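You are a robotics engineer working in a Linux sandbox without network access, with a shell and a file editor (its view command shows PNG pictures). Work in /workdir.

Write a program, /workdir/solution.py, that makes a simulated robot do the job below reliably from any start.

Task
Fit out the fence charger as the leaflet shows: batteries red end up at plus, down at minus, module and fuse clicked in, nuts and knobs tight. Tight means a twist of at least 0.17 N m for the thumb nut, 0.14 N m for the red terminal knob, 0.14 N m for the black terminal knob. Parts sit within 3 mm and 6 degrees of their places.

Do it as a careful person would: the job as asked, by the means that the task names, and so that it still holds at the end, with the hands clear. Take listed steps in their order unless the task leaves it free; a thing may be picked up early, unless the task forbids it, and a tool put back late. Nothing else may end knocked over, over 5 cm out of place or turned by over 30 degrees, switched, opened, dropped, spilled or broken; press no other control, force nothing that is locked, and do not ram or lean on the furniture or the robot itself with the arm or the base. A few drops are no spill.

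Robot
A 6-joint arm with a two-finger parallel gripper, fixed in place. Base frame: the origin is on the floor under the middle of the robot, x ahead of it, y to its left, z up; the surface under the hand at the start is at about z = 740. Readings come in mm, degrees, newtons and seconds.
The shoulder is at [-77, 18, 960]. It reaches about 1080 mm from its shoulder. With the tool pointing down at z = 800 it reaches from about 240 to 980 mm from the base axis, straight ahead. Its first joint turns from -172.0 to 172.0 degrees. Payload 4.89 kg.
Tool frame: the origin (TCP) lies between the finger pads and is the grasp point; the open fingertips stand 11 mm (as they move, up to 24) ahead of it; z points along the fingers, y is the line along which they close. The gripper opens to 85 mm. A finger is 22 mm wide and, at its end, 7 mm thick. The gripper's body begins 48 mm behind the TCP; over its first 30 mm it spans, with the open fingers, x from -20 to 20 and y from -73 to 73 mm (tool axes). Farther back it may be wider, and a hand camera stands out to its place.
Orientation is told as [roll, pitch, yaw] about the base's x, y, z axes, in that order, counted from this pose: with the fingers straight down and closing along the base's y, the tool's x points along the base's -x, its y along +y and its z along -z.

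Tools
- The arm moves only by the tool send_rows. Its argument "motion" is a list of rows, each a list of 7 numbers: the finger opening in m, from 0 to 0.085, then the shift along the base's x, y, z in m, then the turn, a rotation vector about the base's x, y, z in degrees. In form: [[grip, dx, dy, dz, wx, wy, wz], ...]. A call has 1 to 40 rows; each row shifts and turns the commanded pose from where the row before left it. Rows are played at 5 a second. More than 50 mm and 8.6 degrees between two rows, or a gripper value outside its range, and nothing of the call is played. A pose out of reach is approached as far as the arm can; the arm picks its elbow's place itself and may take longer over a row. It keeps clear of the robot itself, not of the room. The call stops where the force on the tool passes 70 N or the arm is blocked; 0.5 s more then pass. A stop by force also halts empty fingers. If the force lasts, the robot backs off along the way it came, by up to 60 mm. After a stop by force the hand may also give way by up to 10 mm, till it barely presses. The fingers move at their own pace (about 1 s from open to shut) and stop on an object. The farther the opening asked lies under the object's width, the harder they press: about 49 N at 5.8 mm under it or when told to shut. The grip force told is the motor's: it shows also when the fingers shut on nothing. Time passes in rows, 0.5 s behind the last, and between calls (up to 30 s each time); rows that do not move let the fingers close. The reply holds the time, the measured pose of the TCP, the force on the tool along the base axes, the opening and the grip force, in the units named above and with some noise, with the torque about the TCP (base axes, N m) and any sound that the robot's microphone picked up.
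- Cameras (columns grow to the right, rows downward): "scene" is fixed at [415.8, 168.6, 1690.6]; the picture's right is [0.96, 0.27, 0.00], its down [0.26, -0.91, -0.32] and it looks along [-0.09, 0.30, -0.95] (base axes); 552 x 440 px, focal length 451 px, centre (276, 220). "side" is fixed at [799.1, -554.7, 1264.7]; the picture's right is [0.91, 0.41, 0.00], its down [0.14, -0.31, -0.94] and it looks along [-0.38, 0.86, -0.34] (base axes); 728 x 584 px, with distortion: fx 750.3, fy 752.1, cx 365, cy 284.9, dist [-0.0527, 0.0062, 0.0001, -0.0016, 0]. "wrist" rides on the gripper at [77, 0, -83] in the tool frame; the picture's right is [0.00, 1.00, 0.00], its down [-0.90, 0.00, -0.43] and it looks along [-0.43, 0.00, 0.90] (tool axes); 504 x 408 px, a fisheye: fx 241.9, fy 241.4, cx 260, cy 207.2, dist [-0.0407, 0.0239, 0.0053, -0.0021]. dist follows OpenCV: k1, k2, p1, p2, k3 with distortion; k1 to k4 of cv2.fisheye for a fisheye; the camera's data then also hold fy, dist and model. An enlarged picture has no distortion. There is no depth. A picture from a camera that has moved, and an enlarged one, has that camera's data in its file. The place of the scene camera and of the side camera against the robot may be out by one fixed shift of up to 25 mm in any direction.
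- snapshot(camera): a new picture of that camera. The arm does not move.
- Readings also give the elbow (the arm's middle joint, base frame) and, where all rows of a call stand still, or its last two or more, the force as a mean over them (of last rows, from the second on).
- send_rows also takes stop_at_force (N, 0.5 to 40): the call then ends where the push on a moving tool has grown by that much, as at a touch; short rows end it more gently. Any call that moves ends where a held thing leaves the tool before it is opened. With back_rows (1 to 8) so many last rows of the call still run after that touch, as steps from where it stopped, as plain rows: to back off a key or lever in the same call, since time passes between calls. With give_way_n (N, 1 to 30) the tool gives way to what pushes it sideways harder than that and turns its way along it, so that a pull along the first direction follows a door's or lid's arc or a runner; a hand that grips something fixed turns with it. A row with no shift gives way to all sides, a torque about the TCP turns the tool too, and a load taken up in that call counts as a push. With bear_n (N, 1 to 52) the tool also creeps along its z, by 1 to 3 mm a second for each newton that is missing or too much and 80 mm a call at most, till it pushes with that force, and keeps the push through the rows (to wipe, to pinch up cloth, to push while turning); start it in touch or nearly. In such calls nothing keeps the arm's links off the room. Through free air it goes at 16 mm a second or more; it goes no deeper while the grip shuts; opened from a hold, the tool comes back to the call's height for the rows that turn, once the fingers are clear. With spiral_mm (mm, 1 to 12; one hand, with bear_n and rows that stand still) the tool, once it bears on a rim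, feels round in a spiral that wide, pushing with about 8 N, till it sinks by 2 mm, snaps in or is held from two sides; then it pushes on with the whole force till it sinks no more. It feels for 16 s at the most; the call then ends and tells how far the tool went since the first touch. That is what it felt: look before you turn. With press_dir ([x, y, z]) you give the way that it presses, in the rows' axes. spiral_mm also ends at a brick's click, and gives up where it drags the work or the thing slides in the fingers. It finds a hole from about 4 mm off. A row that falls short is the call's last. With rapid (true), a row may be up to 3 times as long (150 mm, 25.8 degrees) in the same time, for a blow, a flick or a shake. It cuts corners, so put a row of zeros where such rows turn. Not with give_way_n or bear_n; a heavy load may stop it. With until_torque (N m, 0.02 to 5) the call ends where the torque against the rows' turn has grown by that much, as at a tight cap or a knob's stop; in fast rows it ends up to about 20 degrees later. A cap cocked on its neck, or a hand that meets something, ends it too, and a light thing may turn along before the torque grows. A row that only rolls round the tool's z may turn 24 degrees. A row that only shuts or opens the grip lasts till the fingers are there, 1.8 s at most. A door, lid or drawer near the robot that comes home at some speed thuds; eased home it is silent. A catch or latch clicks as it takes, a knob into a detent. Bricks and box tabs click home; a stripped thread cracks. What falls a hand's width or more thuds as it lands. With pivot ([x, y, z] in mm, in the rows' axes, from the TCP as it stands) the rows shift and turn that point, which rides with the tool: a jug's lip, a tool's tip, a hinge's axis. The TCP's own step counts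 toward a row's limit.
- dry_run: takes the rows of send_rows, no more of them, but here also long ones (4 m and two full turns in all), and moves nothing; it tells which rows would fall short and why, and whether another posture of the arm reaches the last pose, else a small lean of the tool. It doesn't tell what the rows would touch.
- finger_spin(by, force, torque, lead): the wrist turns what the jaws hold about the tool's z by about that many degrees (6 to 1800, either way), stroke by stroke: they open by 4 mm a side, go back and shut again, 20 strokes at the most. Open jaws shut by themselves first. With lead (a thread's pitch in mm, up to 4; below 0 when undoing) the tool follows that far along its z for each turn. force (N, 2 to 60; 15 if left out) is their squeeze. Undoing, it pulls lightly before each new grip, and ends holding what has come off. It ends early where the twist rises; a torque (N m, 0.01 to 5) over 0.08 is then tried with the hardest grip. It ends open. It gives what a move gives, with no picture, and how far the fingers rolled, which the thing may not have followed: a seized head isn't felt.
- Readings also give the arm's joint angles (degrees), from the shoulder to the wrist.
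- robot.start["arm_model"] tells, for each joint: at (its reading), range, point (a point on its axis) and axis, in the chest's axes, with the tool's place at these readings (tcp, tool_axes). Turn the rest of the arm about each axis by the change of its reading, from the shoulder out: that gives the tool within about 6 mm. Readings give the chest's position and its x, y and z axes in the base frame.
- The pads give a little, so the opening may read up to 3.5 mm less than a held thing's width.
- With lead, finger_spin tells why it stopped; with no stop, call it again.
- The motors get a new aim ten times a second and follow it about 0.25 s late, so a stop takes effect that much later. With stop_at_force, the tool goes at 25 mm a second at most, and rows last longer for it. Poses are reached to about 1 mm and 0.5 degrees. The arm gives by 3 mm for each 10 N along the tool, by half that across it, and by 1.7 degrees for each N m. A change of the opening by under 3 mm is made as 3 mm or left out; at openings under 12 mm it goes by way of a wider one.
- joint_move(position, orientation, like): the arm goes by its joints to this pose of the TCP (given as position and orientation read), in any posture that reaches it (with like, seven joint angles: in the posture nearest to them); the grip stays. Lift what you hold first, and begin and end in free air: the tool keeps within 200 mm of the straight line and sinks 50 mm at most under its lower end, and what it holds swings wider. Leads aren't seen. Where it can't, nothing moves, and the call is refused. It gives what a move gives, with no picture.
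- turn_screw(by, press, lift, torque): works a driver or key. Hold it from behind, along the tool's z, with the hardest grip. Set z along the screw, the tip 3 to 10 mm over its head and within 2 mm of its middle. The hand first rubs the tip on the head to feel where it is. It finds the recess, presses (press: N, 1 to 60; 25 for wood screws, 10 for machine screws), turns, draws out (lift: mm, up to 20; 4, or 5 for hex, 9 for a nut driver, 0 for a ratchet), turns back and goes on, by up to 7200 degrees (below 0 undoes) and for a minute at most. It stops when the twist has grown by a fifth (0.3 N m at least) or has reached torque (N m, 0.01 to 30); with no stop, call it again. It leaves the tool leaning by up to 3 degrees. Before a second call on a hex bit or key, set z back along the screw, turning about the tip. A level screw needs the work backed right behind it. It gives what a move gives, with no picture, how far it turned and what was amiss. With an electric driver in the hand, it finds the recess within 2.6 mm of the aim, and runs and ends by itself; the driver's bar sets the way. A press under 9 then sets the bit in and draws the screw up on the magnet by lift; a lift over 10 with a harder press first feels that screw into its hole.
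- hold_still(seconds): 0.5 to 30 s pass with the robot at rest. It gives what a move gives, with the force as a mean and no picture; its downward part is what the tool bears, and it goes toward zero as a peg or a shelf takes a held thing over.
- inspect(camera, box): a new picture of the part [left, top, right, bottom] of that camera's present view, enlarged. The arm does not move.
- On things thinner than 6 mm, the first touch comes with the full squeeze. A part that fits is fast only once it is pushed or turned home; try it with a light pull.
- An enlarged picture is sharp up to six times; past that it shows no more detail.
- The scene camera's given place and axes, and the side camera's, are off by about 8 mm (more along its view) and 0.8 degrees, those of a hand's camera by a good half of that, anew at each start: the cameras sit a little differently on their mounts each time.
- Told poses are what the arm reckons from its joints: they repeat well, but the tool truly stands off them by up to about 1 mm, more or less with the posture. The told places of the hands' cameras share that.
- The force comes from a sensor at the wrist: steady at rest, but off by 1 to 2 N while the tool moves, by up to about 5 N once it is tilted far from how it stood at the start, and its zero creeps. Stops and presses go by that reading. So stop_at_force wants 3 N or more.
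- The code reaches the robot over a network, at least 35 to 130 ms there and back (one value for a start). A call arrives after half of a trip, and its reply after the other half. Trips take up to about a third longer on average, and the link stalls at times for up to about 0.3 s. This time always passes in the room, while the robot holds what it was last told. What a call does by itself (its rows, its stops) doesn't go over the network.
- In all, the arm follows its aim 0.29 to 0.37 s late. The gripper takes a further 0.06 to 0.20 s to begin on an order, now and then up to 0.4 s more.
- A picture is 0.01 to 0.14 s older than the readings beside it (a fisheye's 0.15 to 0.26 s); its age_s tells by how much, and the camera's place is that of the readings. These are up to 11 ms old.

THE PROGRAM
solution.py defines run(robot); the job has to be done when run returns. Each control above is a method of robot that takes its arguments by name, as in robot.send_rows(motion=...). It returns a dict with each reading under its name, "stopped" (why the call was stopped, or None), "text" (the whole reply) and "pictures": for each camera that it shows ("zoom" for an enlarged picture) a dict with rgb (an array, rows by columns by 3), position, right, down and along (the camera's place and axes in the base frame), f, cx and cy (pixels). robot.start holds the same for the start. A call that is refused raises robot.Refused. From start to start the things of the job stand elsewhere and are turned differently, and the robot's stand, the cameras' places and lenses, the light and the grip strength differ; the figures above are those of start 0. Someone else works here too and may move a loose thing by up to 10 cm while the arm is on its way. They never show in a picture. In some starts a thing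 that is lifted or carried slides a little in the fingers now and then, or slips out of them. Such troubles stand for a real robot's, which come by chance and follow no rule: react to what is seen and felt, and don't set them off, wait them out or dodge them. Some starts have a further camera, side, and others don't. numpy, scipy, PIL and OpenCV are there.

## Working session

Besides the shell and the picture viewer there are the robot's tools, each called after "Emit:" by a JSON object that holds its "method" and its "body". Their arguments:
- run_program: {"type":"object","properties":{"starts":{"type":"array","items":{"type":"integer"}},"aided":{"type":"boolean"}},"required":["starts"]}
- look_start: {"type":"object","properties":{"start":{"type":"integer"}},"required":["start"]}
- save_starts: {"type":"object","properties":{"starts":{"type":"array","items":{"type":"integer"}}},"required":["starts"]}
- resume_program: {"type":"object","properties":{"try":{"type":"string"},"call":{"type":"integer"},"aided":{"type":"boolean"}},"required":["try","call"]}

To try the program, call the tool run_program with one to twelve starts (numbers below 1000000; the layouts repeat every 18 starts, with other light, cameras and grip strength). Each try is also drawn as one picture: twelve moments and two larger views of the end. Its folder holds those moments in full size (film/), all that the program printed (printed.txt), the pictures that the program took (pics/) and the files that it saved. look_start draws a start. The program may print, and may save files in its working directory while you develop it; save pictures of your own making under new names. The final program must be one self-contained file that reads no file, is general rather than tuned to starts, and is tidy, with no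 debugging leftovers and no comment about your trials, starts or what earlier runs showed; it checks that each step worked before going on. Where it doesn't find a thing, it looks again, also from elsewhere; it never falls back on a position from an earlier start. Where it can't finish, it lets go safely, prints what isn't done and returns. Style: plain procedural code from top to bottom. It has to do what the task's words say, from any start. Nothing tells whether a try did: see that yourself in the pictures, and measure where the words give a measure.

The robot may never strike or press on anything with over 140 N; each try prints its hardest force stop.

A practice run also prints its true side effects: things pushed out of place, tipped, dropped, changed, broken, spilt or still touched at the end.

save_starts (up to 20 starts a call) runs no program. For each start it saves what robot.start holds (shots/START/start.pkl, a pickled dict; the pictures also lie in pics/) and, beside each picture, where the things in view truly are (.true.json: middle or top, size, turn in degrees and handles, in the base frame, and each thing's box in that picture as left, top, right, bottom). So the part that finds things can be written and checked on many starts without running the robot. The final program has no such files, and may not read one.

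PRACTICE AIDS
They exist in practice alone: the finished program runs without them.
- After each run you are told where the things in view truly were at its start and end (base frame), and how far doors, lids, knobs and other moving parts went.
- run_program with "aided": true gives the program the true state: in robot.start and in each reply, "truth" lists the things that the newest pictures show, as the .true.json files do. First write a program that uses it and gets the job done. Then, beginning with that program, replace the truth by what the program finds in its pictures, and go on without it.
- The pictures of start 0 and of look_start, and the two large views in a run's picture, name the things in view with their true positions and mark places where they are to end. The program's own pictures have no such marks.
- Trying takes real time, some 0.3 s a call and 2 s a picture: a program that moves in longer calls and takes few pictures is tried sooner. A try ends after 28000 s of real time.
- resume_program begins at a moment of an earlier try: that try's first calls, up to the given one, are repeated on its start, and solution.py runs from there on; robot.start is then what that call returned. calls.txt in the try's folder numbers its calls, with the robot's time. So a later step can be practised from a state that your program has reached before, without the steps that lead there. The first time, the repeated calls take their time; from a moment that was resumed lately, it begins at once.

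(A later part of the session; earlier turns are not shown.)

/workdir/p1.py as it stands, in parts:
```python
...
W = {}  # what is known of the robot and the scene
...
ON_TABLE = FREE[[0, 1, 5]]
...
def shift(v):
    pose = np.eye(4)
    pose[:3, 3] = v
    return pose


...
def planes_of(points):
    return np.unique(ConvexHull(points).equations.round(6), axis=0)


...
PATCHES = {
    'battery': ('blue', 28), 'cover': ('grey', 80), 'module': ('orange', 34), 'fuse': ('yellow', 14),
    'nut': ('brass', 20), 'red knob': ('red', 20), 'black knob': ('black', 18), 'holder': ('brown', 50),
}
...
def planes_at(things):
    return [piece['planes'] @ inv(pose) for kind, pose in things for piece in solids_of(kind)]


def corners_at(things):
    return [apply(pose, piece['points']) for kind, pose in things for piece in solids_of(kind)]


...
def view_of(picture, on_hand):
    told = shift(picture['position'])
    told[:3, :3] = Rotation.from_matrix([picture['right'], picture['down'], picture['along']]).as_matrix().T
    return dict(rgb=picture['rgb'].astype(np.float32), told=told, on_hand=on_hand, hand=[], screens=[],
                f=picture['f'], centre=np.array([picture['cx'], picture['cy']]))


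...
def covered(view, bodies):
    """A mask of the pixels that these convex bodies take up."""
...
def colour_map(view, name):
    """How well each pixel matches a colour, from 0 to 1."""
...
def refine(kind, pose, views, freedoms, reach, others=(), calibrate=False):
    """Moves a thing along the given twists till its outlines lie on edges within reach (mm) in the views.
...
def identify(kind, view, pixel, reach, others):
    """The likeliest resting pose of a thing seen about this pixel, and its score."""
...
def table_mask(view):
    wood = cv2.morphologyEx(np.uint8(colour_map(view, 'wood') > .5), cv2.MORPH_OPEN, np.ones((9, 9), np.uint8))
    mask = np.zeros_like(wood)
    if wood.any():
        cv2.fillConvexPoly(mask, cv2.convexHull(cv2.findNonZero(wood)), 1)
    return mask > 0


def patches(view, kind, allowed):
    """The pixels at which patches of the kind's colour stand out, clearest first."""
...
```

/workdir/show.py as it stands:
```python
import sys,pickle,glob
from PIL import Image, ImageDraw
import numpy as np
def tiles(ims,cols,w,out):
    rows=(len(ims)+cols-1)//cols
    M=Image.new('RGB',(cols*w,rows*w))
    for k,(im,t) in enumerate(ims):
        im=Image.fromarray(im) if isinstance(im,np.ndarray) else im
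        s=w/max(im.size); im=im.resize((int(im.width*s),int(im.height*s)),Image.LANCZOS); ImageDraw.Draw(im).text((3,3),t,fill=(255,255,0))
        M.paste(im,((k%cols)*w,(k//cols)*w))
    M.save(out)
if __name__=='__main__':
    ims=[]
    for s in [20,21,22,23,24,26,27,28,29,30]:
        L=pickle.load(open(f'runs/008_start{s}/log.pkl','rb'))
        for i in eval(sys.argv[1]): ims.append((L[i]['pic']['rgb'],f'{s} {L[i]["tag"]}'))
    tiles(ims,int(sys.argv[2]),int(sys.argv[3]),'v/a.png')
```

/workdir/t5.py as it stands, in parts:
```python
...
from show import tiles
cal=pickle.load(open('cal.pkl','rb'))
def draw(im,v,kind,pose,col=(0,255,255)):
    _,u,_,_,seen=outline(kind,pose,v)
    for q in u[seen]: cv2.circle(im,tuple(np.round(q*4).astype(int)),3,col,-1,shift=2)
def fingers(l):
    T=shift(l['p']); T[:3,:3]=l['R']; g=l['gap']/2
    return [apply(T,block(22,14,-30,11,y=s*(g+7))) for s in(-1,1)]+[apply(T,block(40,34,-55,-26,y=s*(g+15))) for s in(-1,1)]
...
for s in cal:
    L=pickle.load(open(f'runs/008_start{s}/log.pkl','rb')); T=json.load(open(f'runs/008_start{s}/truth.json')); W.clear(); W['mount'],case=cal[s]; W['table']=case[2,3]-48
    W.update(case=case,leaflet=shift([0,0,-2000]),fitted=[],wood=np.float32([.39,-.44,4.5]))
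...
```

View /workdir/v/a.png

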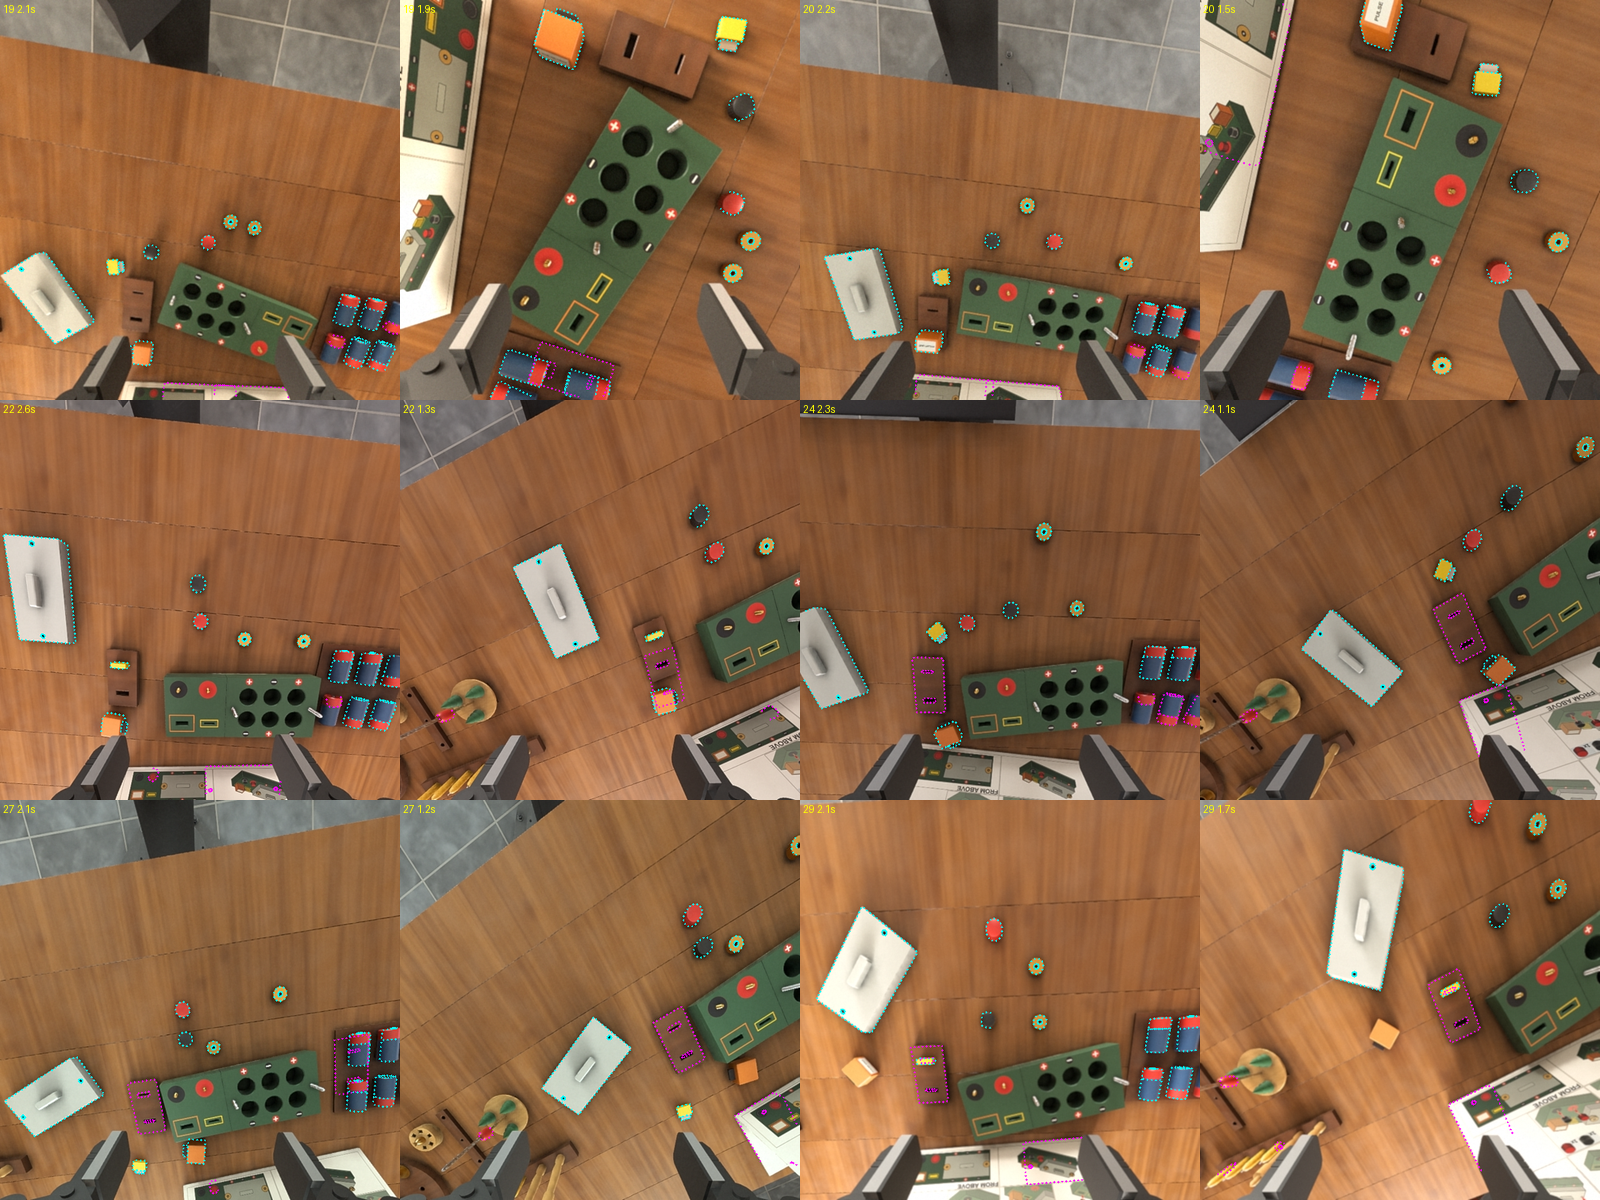

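```bash
cd /workdir; cat > t9.py <<'E'
from p1 import *
import pickle,json,time
from show import tiles
cal=pickle.load(open('cal.pkl','rb'))
exec(open('t5.py').read().split("cal=pickle.load(open('cal.pkl','rb'))")[1].split("ims=[]")[0])
ims=[]
for s,i,kind in ((19,1,'holder'),(20,5,'holder'),(22,5,'holder'),(27,5,'module'),(27,6,'module'),(29,5,'module')):
    L=pickle.load(open(f'runs/008_start{s}/log.pkl','rb')); W.clear(); W['mount'],case=cal[s]; W['table']=case[2,3]-48
    W.update(case=case,leaflet=shift([0,0,-2000]),fitted=[],wood=np.float32([.39,-.44,4.5])); l=L[i]
    v=view_of(l['pic'],True); v['hand']=fingers(l); v['screens']=[planes_of(f) for f in v['hand']]; im=l['pic']['rgb'].copy()
    shown=table_mask(v)&~covered(v,v['hand']+corners_at([('case',case)]))
    m=colour_map(v,PATCHES[kind][0]); im[...,2]=np.maximum(im[...,2],m*255)
    for px in patches(v,kind,shown):
        p,sc=identify(kind,v,px,.35*PATCHES[kind][1]+3,planes_at([('case',case)])); draw(im,v,kind,p); print(s,px,round(sc,2),round(refine(kind,p,[v],ON_TABLE,1)[1],2),round(p[2,3]-W['table']))
    ims.append((im if i==1 else im[250:,:330] if i==5 else im[250:,200:],str(s)))
tiles(ims,3,500,'v/a.png')
E
python3 t9.py
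```

```text
19 [212. 201.] 0.03 0.13 0
19 [205. 464.] 0.33 0.39 0
19 [263. 462.] 0.19 0.27 0
19 [153. 309.] 0.05 0.1 0
19 [186. 253.] 0.04 0.14 0
19 [270.  79.] 0.26 0.28 0
19 [155. 433.] 0.21 0.27 0
20 [172. 396.] 0.26 0.37 0
20 [413. 416.] 0.34 0.38 0
20 [ 72. 302.] 0.17 0.24 0
20 [423. 376.] 0.28 0.37 0
20 [503. 376.] 0.25 0.39 0
20 [241. 321.] 0.21 0.33 0
20 [450. 434.] 0.28 0.32 0
20 [307. 254.] 0.15 0.25 0
22 [158. 370.] 0.35 0.52 0
22 [156. 315.] 0.31 0.38 0
22 [ 54. 156.] 0.12 0.15 0
22 [405. 325.] 0.28 0.38 0
22 [325. 444.] 0.3 0.41 0
22 [365. 329.] 0.35 0.44 0
22 [ 98. 216.] 0.13 0.19 0
22 [430. 369.] 0.26 0.33 0
27 [248. 447.] 0.65 0.85 15
27 [438. 343.] 0.5 0.77 15
29 [ 73. 316.] 0.36 0.58 6
```

View /workdir/v/a.png

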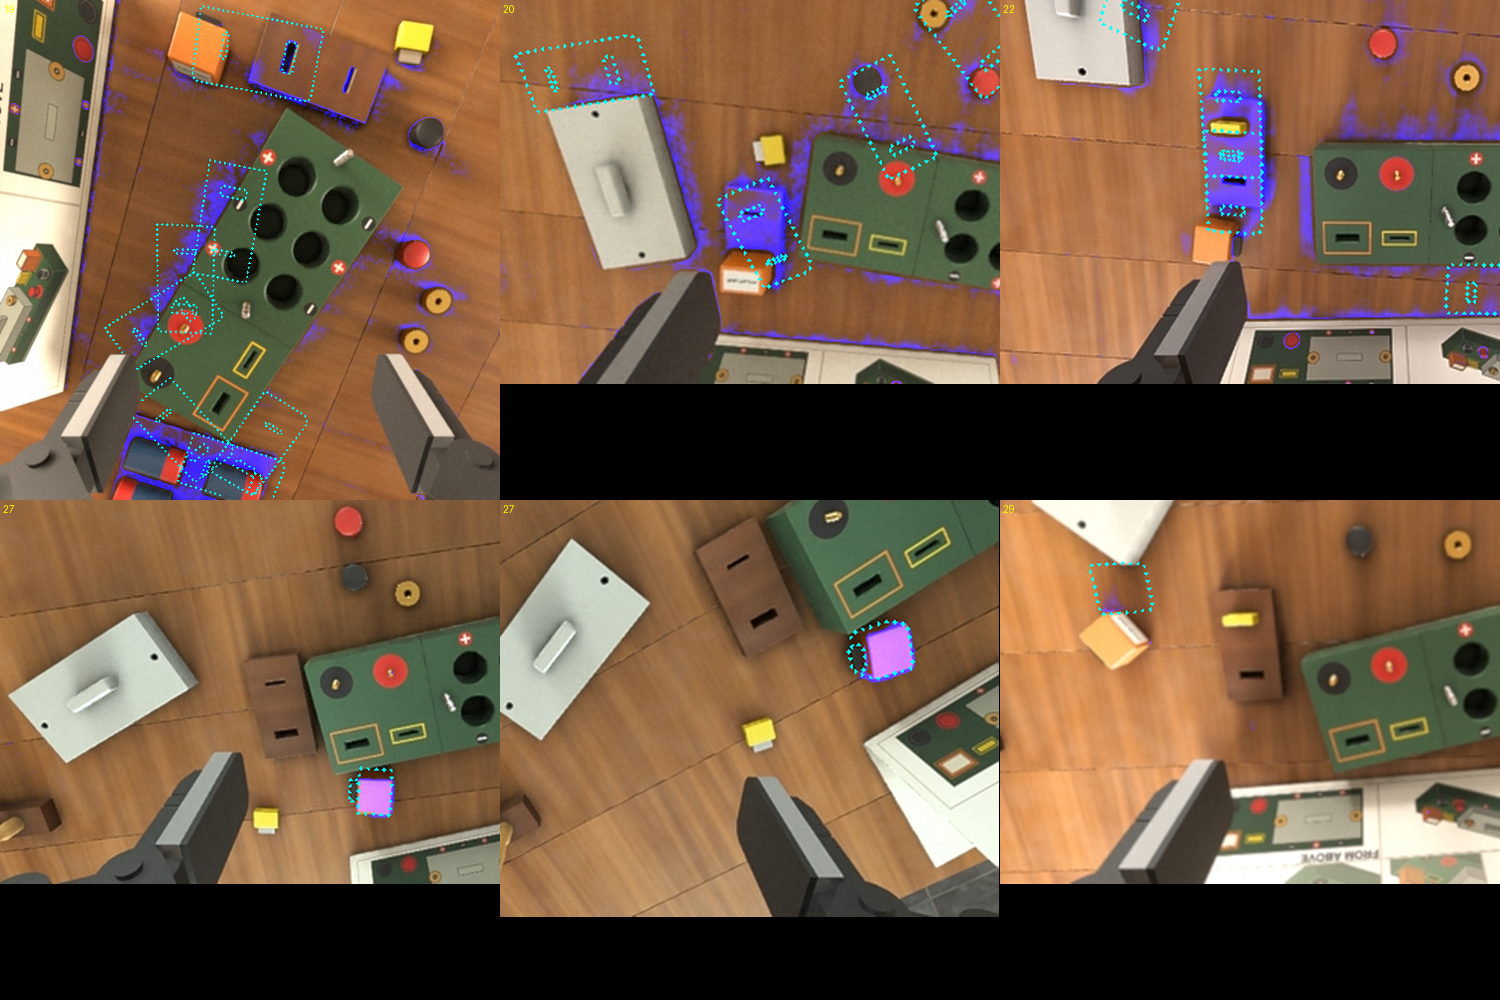

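```bash
cd /workdir && ls && wc -l p1.py && cat p1.py
```

```text
__pycache__
cal.pkl
geo.py
geo2.py
geo3.py
lay.py
lib0.py
mont.py
p1.py
pics
runs
shots
show.py
solution.py
start0
t1.py
t2.py
t3.py
t4.py
t5.py
t6.py
t7.py
t8.py
t9.py
v
vis.py
x0.npy
511 p1.py
"""Fits out the fence charger: batteries, cover, thumb nuts, pulse module, fuse and terminal knobs.

Everything is measured with the hand camera, which is first calibrated on the markings of the case.
Each part is found by its colour, located by fitting its outline, measured again in the hand,
and set in by feel. Grips and paths are checked against a model of the hand, the arm and the scene.
"""
import cv2
import numpy as np
from scipy.spatial import ConvexHull
from scipy.spatial.transform import Rotation

W = {}  # what is known of the robot and the scene


# ------------------------------------------------------------------ geometry
# Lengths are in mm and angles in degrees. Poses are 4 x 4 matrices.
# A twist is a shift followed by a rotation vector.

X, Y, Z = np.eye(3)
FREE = np.eye(6)
ON_TABLE = FREE[[0, 1, 5]]
inv = np.linalg.inv
norm = np.linalg.norm


def shift(v):
    pose = np.eye(4)
    pose[:3, 3] = v
    return pose


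def turn(v):
    pose = np.eye(4)
    pose[:3, :3] = cv2.Rodrigues(np.radians(v))[0]
    return pose


def turn_of(pose):
    return Rotation.from_matrix(pose[:3, :3]).as_rotvec(degrees=True)


def apply(pose, points):
    return np.asarray(points) @ pose[:3, :3].T + pose[:3, 3]


def heading(v):
    return np.degrees(np.arctan2(v[1], v[0]))


def towards(angle):
    return turn(angle * Z)[:3, 0]


def wrap(angle):
    return (angle + 180) % 360 - 180


def raised(pose, height):
    return shift(height * Z) @ pose


def nudged(pose, twist):
    """The pose shifted by twist[:3] and turned about its own origin by twist[3:]."""
    result = turn(twist[3:]) @ pose
    result[:3, 3] = pose[:3, 3] + twist[:3]
    return result


def twist_between(a, b):
    return np.r_[b[:3, 3] - a[:3, 3], turn_of(b @ inv(a))]


def level_grid(middle, half, step):
    d = np.arange(-half, half + step / 2, step)
    x, y = np.meshgrid(d, d)
    return np.dstack([x, y, 0 * x]) + middle


def block(length, width, low, high, x=0., y=0., bevel=0.):
    half = np.array([length, width, high - low]) / 2
    signs = np.array([[i, j, k] for i in (-1, 1) for j in (-1, 1) for k in (-1, 1)])
    corners = np.vstack([signs * (half - bevel * (1 - axis)) for axis in (X, Y, Z)])
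    return np.unique(corners + [x, y, (low + high) / 2], axis=0)


def lathe(profile, x=0., y=0.):
    a = np.radians(np.arange(0, 360, 10))
    return np.vstack([np.c_[x + r * np.cos(a), y + r * np.sin(a), z + 0 * a] for r, z in profile])


def planes_of(points):
    return np.unique(ConvexHull(points).equations.round(6), axis=0)


def solid(points, colour=None):
    """A convex piece. Only pieces with a colour are looked for in pictures."""
    return dict(points=points, colour=colour, planes=planes_of(points), face=0)


def mark(points, colour=None, face=1):
    """A flat outline, seen from above (face 1) or from below (face -1)."""
    return dict(points=points, colour=colour, planes=None, face=face)


# ------------------------------------------------------------------ the kit
# A part's origin is the middle of its lower end, with z up (a battery's red end is its top).
# The case's origin is the middle of its top, with x towards the sockets.

UPRIGHT, ON_SIDE, ON_EDGE, UPTURNED = np.eye(4), turn(90 * X), turn(90 * Y), turn(180 * X)
CASE_HEIGHT = 48.
BORES = [(x, y) for y in (-23.6, 23.6) for x in (-107.2, -60., -12.8)]
SIGNS = [(x, np.sign(y) * 54.1) for x, y in BORES]
BORE_DEPTH, BATTERY_LENGTH = 39.8, 61.5
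SEATS = {
    'cover': [shift([-60, 0, 0])],
    'nut': [shift([16, 0, 26.5]), shift([-136, 0, 26.5])],
    'module': [shift([117.1, 32, -10])],
    'fuse': [shift([62.1, 32, -10])],
    'red knob': [shift([65.9, -38, 0])],
    'black knob': [shift([122.1, -38, 0])],
}
# How far over its seat a part first meets what it goes onto or into.
ENTRY = {'battery': BORE_DEPTH, 'cover': 18.5, 'nut': 15.5, 'module': 10, 'fuse': 10, 'red knob': 16, 'black knob': 16}
ROUND = ('battery', 'nut', 'red knob', 'black knob')
TIGHT = 0.28  # N m, safely over the least twist asked for any nut or knob

KNOB = [(13.3, 4.2), (13.3, 16.5), (12.6, 19.5), (8, 21), (3, 21.9)]
LEAFLET_FRONT = np.array([[x, y, z] for x in (-210., 210.) for y, z in ((0, 0), (96.5, 265))])
SHAPES = {
    'case': [mark(block(300, 124, 0, 0), 'green'), solid(block(300, 124, -CASE_HEIGHT, 0))]
    + [solid(lathe([(3, 0), (3, 42)], *seat[:2, 3])) for seat in SEATS['nut']]
    + [solid(lathe([(3, 0), (3, 16)], *SEATS[c + ' knob'][0][:2, 3])) for c in ('red', 'black')]
    + [mark(lathe([(17, 0)], *SEATS[c + ' knob'][0][:2, 3]), c) for c in ('red', 'black')]
    + [mark(lathe([(6.4, 0)], *xy)) for xy in SIGNS]
    + [mark(block(length - line, width - line, 0, 0, *SEATS[kind][0][:2, 3]))
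       for kind, length, width in (('module', 50.7, 36.7), ('fuse', 36.7, 16.7)) for line in (0, 4.4)],
    'battery': [solid(lathe([(15.6, 0), (16.55, 1), (16.55, 41.5)]), 'blue'),
                solid(lathe([(16.55, 41.5), (16.55, 58.6), (15.6, 59.6)]), 'red'),
                mark(lathe([(4.65, BATTERY_LENGTH)])), mark(lathe([(11, 0)]), face=-1)],
    'cover': [solid(block(172, 92, 0, 26.5, bevel=.4), 'grey'), solid(block(50, 14, 26.5, 42.5))]
    + [mark(lathe([(3.75, 26.5)], x)) for x in (-76, 76)],
    'nut': [solid(lathe([(12, 4), (12, 14)])), solid(lathe([(8, 0), (8, 4)])),
            mark(lathe([(12.28, 14)]), 'brass'), mark(lathe([(4.2, 14)]))],
    'red knob': [solid(lathe(KNOB), 'red'), solid(lathe([(9, 0), (9, 4.2)]))],
    'black knob': [solid(lathe(KNOB), 'black'), solid(lathe([(9, 0), (9, 4.2)]))],
    'module': [solid(block(43.9, 29.7, 10, 48, bevel=1.1), 'orange'), solid(block(24.2, 8, 0, 10, bevel=.3), 'black')],
    'fuse': [solid(block(29, 8.9, 10, 32, bevel=.75), 'yellow'), solid(block(20, 2.5, .6, 10), 'grey')],
    'holder': [solid(block(56, 112, 0, 16), 'brown'),
               mark(block(25.5, 9.5, 16, 16, y=30), 'dark'), mark(block(22, 4.5, 16, 16, y=-30), 'dark')],
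    'leaflet': [mark(LEAFLET_FRONT, 'grey'), solid(np.vstack([LEAFLET_FRONT, LEAFLET_FRONT[::2] + 193 * Y]))],
}

# Ranges of log(red / green), log(blue / green) and log(green), counted from the table's wood.
COLOURS = {
    'wood': [(-.05, .05), (-.08, .15), (-.7, .6)],
    'brown': [(-.03, .1), (.08, .22), (-1.2, -.18)],
    'dark': [(-.4, .3), (-.1, .5), (-3., -.7)],
    'green': [(-.8, -.52), (.05, .22), (-1., .5)],
    'blue': [(-.85, -.48), (.54, 1.), (-.8, .8)],
    'red': [(.35, 1.), (.15, .42), (-1., .5)],
    'brass': [(-.2, -.07), (-.45, -.2), (.15, 1.)],
    'orange': [(.11, .35), (-.5, -.13), (-.4, .8)],
    'yellow': [(-.42, -.19), (-1.6, -.42), (.1, 1.3)],
    'black': [(-.42, -.24), (.28, .48), (-1.6, -.1)],
    'grey': [(-.44, -.28), (.27, .46), (.25, 1.4)],
}
# The colour and width of the patch that gives each loose thing away.
PATCHES = {
    'battery': ('blue', 28), 'cover': ('grey', 80), 'module': ('orange', 34), 'fuse': ('yellow', 14),
    'nut': ('brass', 20), 'red knob': ('red', 20), 'black knob': ('black', 18), 'holder': ('brown', 50),
}
# How a thing may rest, likeliest first: orientation, height of its origin over the table,
# and the turn about the vertical after which it looks the same.
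KNOB_RESTS = [(UPRIGHT, 0, 0), (ON_SIDE, 13, 360)]
RESTS = {
    'battery': [(ON_SIDE, 22, 360), (ON_SIDE, 16.5, 360), (UPRIGHT, 0, 0), (UPTURNED, 60, 0)],
    'cover': [(UPRIGHT, 0, 180)],
    'nut': [(UPRIGHT, 0, 0)],
    'module': [(ON_SIDE, 15, 360), (UPRIGHT, 6, 180), (ON_EDGE, 22, 360), (UPTURNED, 48, 180)],
    'fuse': [(ON_SIDE, 4.5, 360), (UPRIGHT, 6, 180)],
    'red knob': KNOB_RESTS, 'black knob': KNOB_RESTS,
    'holder': [(UPRIGHT, 0, 360)],
}
# How a part is gripped: its widths along its own y and x, and the heights on its axis at which
# the fingers take it from its top, from its side and from its bottom.
KNOB_GRIP = ((25, 25), (13, 12, 12))
GRIPS = {
    'battery': ((33, 33), (44.5, 30, 15.5)), 'cover': ((14, None), (35, 35, 35)), 'nut': ((24, 24), (8, 9, 9)),
    'module': ((30, 44), (36, 29, 24)), 'fuse': ((9, 29), (24, 22, 20)),
    'red knob': KNOB_GRIP, 'black knob': KNOB_GRIP,
}


def size_of(kind):
    return np.ptp(np.vstack([piece['points'] for piece in SHAPES[kind]]), axis=0).max()


def middle_of(kind, pose):
    return apply(pose, SHAPES[kind][0]['points'].mean(0))


def solids_of(kind):
    return [piece for piece in SHAPES[kind] if not piece['face']]


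def planes_at(things):
    return [piece['planes'] @ inv(pose) for kind, pose in things for piece in solids_of(kind)]


def corners_at(things):
    return [apply(pose, piece['points']) for kind, pose in things for piece in solids_of(kind)]


def fitted_parts():
    return [(kind, W['case'] @ seat) for kind, seat in W['fitted']]


# ------------------------------------------------------------------ measuring in pictures

def view_of(picture, on_hand):
    told = shift(picture['position'])
    told[:3, :3] = Rotation.from_matrix([picture['right'], picture['down'], picture['along']]).as_matrix().T
    return dict(rgb=picture['rgb'].astype(np.float32), told=told, on_hand=on_hand, hand=[], screens=[],
                f=picture['f'], centre=np.array([picture['cx'], picture['cy']]))


def eye_of(view):
    return view['told'] @ W['mount'] if view['on_hand'] else view['told']


def project(view, points):
    c = apply(inv(eye_of(view)), points)
    return view['f'] * c[..., :2] / np.maximum(c[..., 2:], 1.) + view['centre']


def on_level(view, pixel, height):
    eye = eye_of(view)
    ray = eye[:3, :3] @ np.r_[(pixel - view['centre']) / view['f'], 1]
    return eye[:3, 3] + ray * (height - eye[2, 3]) / min(ray[2], -.05)


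def scale_at(view, point):
    """Pixels per mm."""
    return view['f'] / max(apply(inv(eye_of(view)), point)[2], 1.)


def frame_of(view):
    return np.array(view['rgb'].shape[1::-1])


def in_frame(view, pixels, margin=0.):
    return ((pixels > margin) & (pixels < frame_of(view) - 1 - margin)).all(-1)


def sample(image, pixels):
    pixels = pixels.astype(np.float32)
    return cv2.remap(image, pixels[..., 0], pixels[..., 1], cv2.INTER_LINEAR, borderMode=cv2.BORDER_REPLICATE)


def covered(view, bodies):
    """A mask of the pixels that these convex bodies take up."""
    mask = np.zeros(view['rgb'].shape[:2], np.uint8)
    for corners in bodies:
        pixels = np.clip(project(view, corners), -1e4, 1e4).astype(np.int32)
        cv2.fillConvexPoly(mask, cv2.convexHull(pixels), 1)
    return cv2.dilate(mask, np.ones((5, 5), np.uint8)) > 0


def colour_map(view, name):
    """How well each pixel matches a colour, from 0 to 1."""
    if 'tones' not in view:
        rgb = cv2.GaussianBlur(view['rgb'], (0, 0), 1.)
        r, g, b = np.log(rgb + 6).transpose(2, 0, 1)
        tones = np.dstack([r - g, b - g, g])
        wood = (abs(tones[..., 0] - .42) < .14) & (abs(tones[..., 1] + .48) < .2) & (rgb[..., 0] < 245)
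        if wood.mean() > .25:
            W['wood'] = np.median(tones[wood], axis=0)
        sums = np.dstack([(tones - W['wood']) * wood[..., None], np.float32(wood)])[::8, ::8]
        sums = cv2.resize(cv2.GaussianBlur(sums, (0, 0), 6), wood.shape[::-1])
        view['tones'] = tones - W['wood'] - sums[..., :3] / (sums[..., 3:] + .1)
        view['clipped'] = rgb > 246
    if name not in view:
        low, high = np.array(COLOURS[name], np.float32).T
        under, over = np.maximum(low - view['tones'], 0), np.maximum(view['tones'] - high, 0)
        if name in ('orange', 'yellow', 'red'):  # a clipped channel hides how strong these are
            under[..., 0] *= np.where(view['clipped'][..., 0], .15, 1)
            over[..., 1] *= np.where(view['clipped'][..., 1], .2, 1)
        view[name] = np.exp(-(((under + over) / np.float32([.06, .08, .15])) ** 2).sum(2))
    return view[name]


def screened(eye, points, planes):
    """Which points a convex body hides from the eye."""
    a = planes[:, :3] @ eye + planes[:, 3] + .3
    b = points @ planes[:, :3].T + planes[:, 3] + .3
    t = a / np.where(abs(a - b) < 1e-9, 1e-9, a - b)
    enter = np.where((a > 0) & (b <= 0), t, 0).max(1)
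    leave = np.where((a <= 0) & (b > 0), t, 1).min(1)
    return (enter < leave) & ~((a > 0) & (b > 0)).any(1)


def outline(kind, pose, view, others=()):
    """Points on a thing's outlines: places, pixels, outward normals, piece numbers, and which are in sight."""
    eye = eye_of(view)[:3, 3]
    own_eye = apply(inv(pose), eye)
    found = [np.zeros((0, 6))]
    for number, piece in enumerate(SHAPES[kind]):
        points = piece['points']
        if (own_eye[2] - points[0, 2]) * piece['face'] < 10 if piece['face'] else not piece['colour']:
            continue
        pixels = project(view, apply(pose, points))
        first = cv2.convexHull(pixels.astype(np.float32), returnPoints=False)[:, 0]
        second = np.roll(first, -1)
        side = pixels[second] - pixels[first]
        ends = np.r_[0, np.cumsum(norm(side, axis=1))]
        count = int(np.clip(ends[-1] / 5, 10, 90))
        k, share = np.divmod(np.interp((np.arange(count) + .5) / count * ends[-1], ends, np.arange(len(ends))), 1)
        k = k.astype(int)
        own = points[first[k]] + share[:, None] * (points[second[k]] - points[first[k]])
        hidden = np.zeros(count, bool)
        for other in solids_of(kind):
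            if other is not piece:
                hidden |= screened(own_eye, own, other['planes'])
        normals = side[k, ::-1] * [1, -1] / norm(side[k], axis=1)[:, None]
        found.append(np.c_[apply(pose, own), normals, np.full(count, number)][~hidden])
    found = np.vstack(found)
    places = found[:, :3]
    pixels = project(view, places)
    seen = in_frame(view, pixels, 3)
    for planes in (*view['screens'], *others):
        seen &= ~screened(eye, places, planes)
    return places, pixels, found[:, 3:5], found[:, 5].astype(int), seen


def edge_offsets(view, pixels, normals, reach):
    """How far along each normal the clearest colour edge lies, and how strong it is."""
    s = np.arange(-reach - 1.5, reach + 1.6, .5)
    line = pixels[:, None] + s[:, None] * normals[:, None]
    along = (normals[:, ::-1] * [1, -1])[:, None]
    profile = sum(sample(view['rgb'], line + k * along) for k in (-1, 0, 1)) / 3
    strength = norm(profile[:, 4:] - profile[:, :-4], axis=2)
    s = s[2:-2]
    rows = np.arange(len(pixels))
    k = (strength * np.exp(-.5 * (s / reach) ** 2))[:, 1:-1].argmax(1) + 1
    a, b, c = strength[rows, k - 1], strength[rows, k], strength[rows, k + 1]
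    return s[k] + .5 * np.clip(.5 * (a - c) / np.minimum(a - 2 * b + c, -1e-6), -1, 1), b


def refine(kind, pose, views, freedoms, reach, others=(), calibrate=False):
    """Moves a thing along the given twists till its outlines lie on edges within reach (mm) in the views.

    A shorter twist is a stiffer freedom. Gives the pose and the share of the outline with an edge
    under it. With calibrate, the hand camera's seat on its mount is adjusted as well.
    """
    scale = scale_at(views[0], pose[:3, 3])
    moved = np.zeros(len(freedoms) + 6 * calibrate)
    support = 0.
    for share in (1, 1, .6, .4, .25, .15, .15):
        span = max(2.5, share * reach * scale)
        slopes, misses, weights = [], [], []
        for view in views:
            places, pixels, normals, _, seen = outline(kind, pose, view, others)
            if seen.sum() < 8:
                continue
            places, normals = places[seen], normals[seen]
            offsets, strength = edge_offsets(view, pixels[seen], normals, span)
            eye = eye_of(view)
            c = apply(inv(eye), places)
            own = view['f'] / c[:, 2:] * np.c_[normals, -(normals * c[:, :2]).sum(1) / c[:, 2]]
            world = own @ eye[:3, :3].T
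            slope = np.c_[world, np.radians(np.cross(places - pose[:3, 3], world))] @ freedoms.T
            slopes.append(np.c_[slope, -own, -np.radians(np.cross(c, own))] if calibrate else slope)
            misses.append(offsets)
            weights.append(np.clip((strength - 6) / 25, 0, 1))
        if not slopes:
            return pose, 0.
        slope, miss, weight = np.vstack(slopes), np.concatenate(misses), np.concatenate(weights)
        step = np.zeros(len(moved))
        for tolerance in (1., .5, .25, .25):
            w = weight / (1 + ((miss - slope @ step) / max(.5, tolerance * span)) ** 2)
            step = np.linalg.solve(slope.T @ (w[:, None] * slope) + .05 * np.eye(len(step)),
                                   slope.T @ (w * miss) - .05 * moved)
        moved += step
        pose = nudged(pose, step[:len(freedoms)] @ freedoms)
        if calibrate:
            W['mount'] = W['mount'] @ shift(step[-6:-3]) @ turn(step[-3:])
        support = np.mean((abs(miss - slope @ step) < max(1.2, .3 * scale)) & (weight > .3))
    return pose, support


def match(kind, pose, view, margin, shifts, others=()):
    """For each shift of a thing, how well its colours fill its outline and end there."""
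    places, _, normals, numbers, seen = outline(kind, pose, view, others)
    total, count = np.zeros(len(shifts)), 0
    for number, piece in enumerate(SHAPES[kind]):
        use = (numbers == number) & seen
        if piece['colour'] and use.any():
            pixels = project(view, places[use] + shifts[:, None])
            across = normals[use] * max(1.5, margin * scale_at(view, places[use].mean(0)))
            inner, outer = pixels - across, pixels + across
            likeness = colour_map(view, piece['colour'])
            contrast = np.clip(norm(sample(view['rgb'], inner) - sample(view['rgb'], outer), axis=2) / 40, 0, 1)
            total += (contrast * (.25 + .75 * sample(likeness, inner)) * (1 - .7 * sample(likeness, outer))).sum(1)
            count += use.sum()
    return total / max(count, 1) * min(1, seen.sum() / (.6 * len(seen) + 1))


def best_match(kind, poses, view, reach, others=(), margin=None, plane=UPRIGHT, freedoms=ON_TABLE):
    """The best of these poses, each tried within reach in the plane and then fitted, and its score."""
    margin = margin or np.clip(size_of(kind) / 14, 1.8, 7)
    shifts = level_grid(np.zeros(3), margin * np.ceil(reach / margin), margin).reshape(-1, 3) @ plane[:3, :3].T
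    scores = np.array([match(kind, pose, view, margin, shifts, others) for pose in poses])
    i, k = np.unravel_index(scores.argmax(), scores.shape)
    pose = shift(shifts[k]) @ poses[i]
    if scores[i, k] < .15:
        return pose, 0.
    pose, support = refine(kind, pose, [view], freedoms, 1.2 * margin, others)
    return pose, np.sqrt(support * match(kind, pose, view, 1.8, np.zeros((1, 3)), others)[0])


def identify(kind, view, pixel, reach, others):
    """The likeliest resting pose of a thing seen about this pixel, and its score."""
    results = []
    for rank, (orientation, height, period) in enumerate(RESTS[kind]):
        rest = raised(orientation, W['table'] + height)
        middle = middle_of(kind, rest)
        place = on_level(view, pixel, middle[2])
        poses = [shift(place) @ turn(yaw * Z) @ shift(-middle) @ rest for yaw in range(0, max(period, 1), 12)]
        pose, score = best_match(kind, poses, view, reach, others)
        results.append((pose, score - .015 * rank))
    return max(results, key=lambda result: result[1])


def table_mask(view):
    wood = cv2.morphologyEx(np.uint8(colour_map(view, 'wood') > .5), cv2.MORPH_OPEN, np.ones((9, 9), np.uint8))
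    mask = np.zeros_like(wood)
    if wood.any():
        cv2.fillConvexPoly(mask, cv2.convexHull(cv2.findNonZero(wood)), 1)
    return mask > 0


def patches(view, kind, allowed):
    """The pixels at which patches of the kind's colour stand out, clearest first."""
    colour, width = PATCHES[kind]
    scale = scale_at(view, on_level(view, frame_of(view) / 2, W['table']))
    size = max(3, int(width * scale))
    likeness = colour_map(view, colour) * allowed
    share = cv2.blur(likeness, (size, size)) - .8 * cv2.blur(likeness, (3 * size, 3 * size))
    share = cv2.GaussianBlur(share, (0, 0), size / 6)
    found = []
    while len(found) < 8 and share.max() > .15:
        row, column = np.unravel_index(share.argmax(), share.shape)
        found.append(np.array([column, row], float))
        cv2.circle(share, (int(column), int(row)), int(1.25 * max(size, 20 * scale)), 0, -1)
    return found


def things_in(view):
    """The loose things in a view, and a mask of the table that it shows."""
    fixed = [('case', W['case']), ('leaflet', W['leaflet'])] + fitted_parts()
    shown = table_mask(view) & ~covered(view, view['hand'] + corners_at(fixed))
    allowed = shown.copy()
    things = []
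    for kind in PATCHES:
        for pixel in patches(view, kind, allowed):
            if not allowed[int(pixel[1]), int(pixel[0])]:
                continue
            before = [(t['kind'], t['pose']) for t in things if t['kind'] != kind]
            pose, score = identify(kind, view, pixel, .35 * PATCHES[kind][1] + 3, planes_at(fixed[:1] + before))
            if score > (.4 if kind == 'holder' else .55):
                things.append(dict(kind=kind, pose=pose, score=score))
                if score > .65:
                    allowed &= ~covered(view, corners_at([(kind, pose)]))
    return things, shown


def green_patch(view):
    """Middle, heading and area of the largest green patch at the height of the case's top."""
    grid = level_grid(on_level(view, frame_of(view) / 2, W['table'] + CASE_HEIGHT), 750, 3.)
    pixels = project(view, grid)
    green = np.uint8((sample(colour_map(view, 'green'), pixels) > .4) & in_frame(view, pixels))
    green = cv2.morphologyEx(green, cv2.MORPH_CLOSE, np.ones((3, 3), np.uint8))
    rims = cv2.findContours(green, cv2.RETR_EXTERNAL, cv2.CHAIN_APPROX_SIMPLE)[0]
    if not rims:
        return None, 0., 0.
    rim = max(rims, key=cv2.contourArea)
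    (x, y), (a, b), angle = cv2.minAreaRect(rim)
    return grid[0, 0] + [3 * x, 3 * y, 0], angle + 90 * (b > a), 9 * cv2.contourArea(rim)


def case_in(view):
    middle, yaw, area = green_patch(view)
    if area < 12000:
        return None, 0.
    results = []
    for flip in (0, 180):
        poses = [shift(middle) @ turn((yaw + flip + extra) * Z) for extra in range(-9, 10, 3)]
        pose = best_match('case', poses, view, 24, margin=4.)[0]
        results.append(refine('case', pose, [view], FREE[[0, 1, 2, 5]], 4.))
    return max(results, key=lambda result: result[1])


def plus_bores(view):
    """Which bores are marked with a red plus; None unless all six signs are plain."""
    rings = np.array([lathe([(5.2, 0)], *xy) for xy in SIGNS])
    pixels = project(view, apply(W['case'], rings))
    r, g, b = sample(view['rgb'], pixels).mean(1).T + 6
    redness = np.log(r / g)
    if in_frame(view, pixels).all() and ((redness > .4) | (abs(redness) < .25)).all():
        return list(redness > .4)
    return None
```

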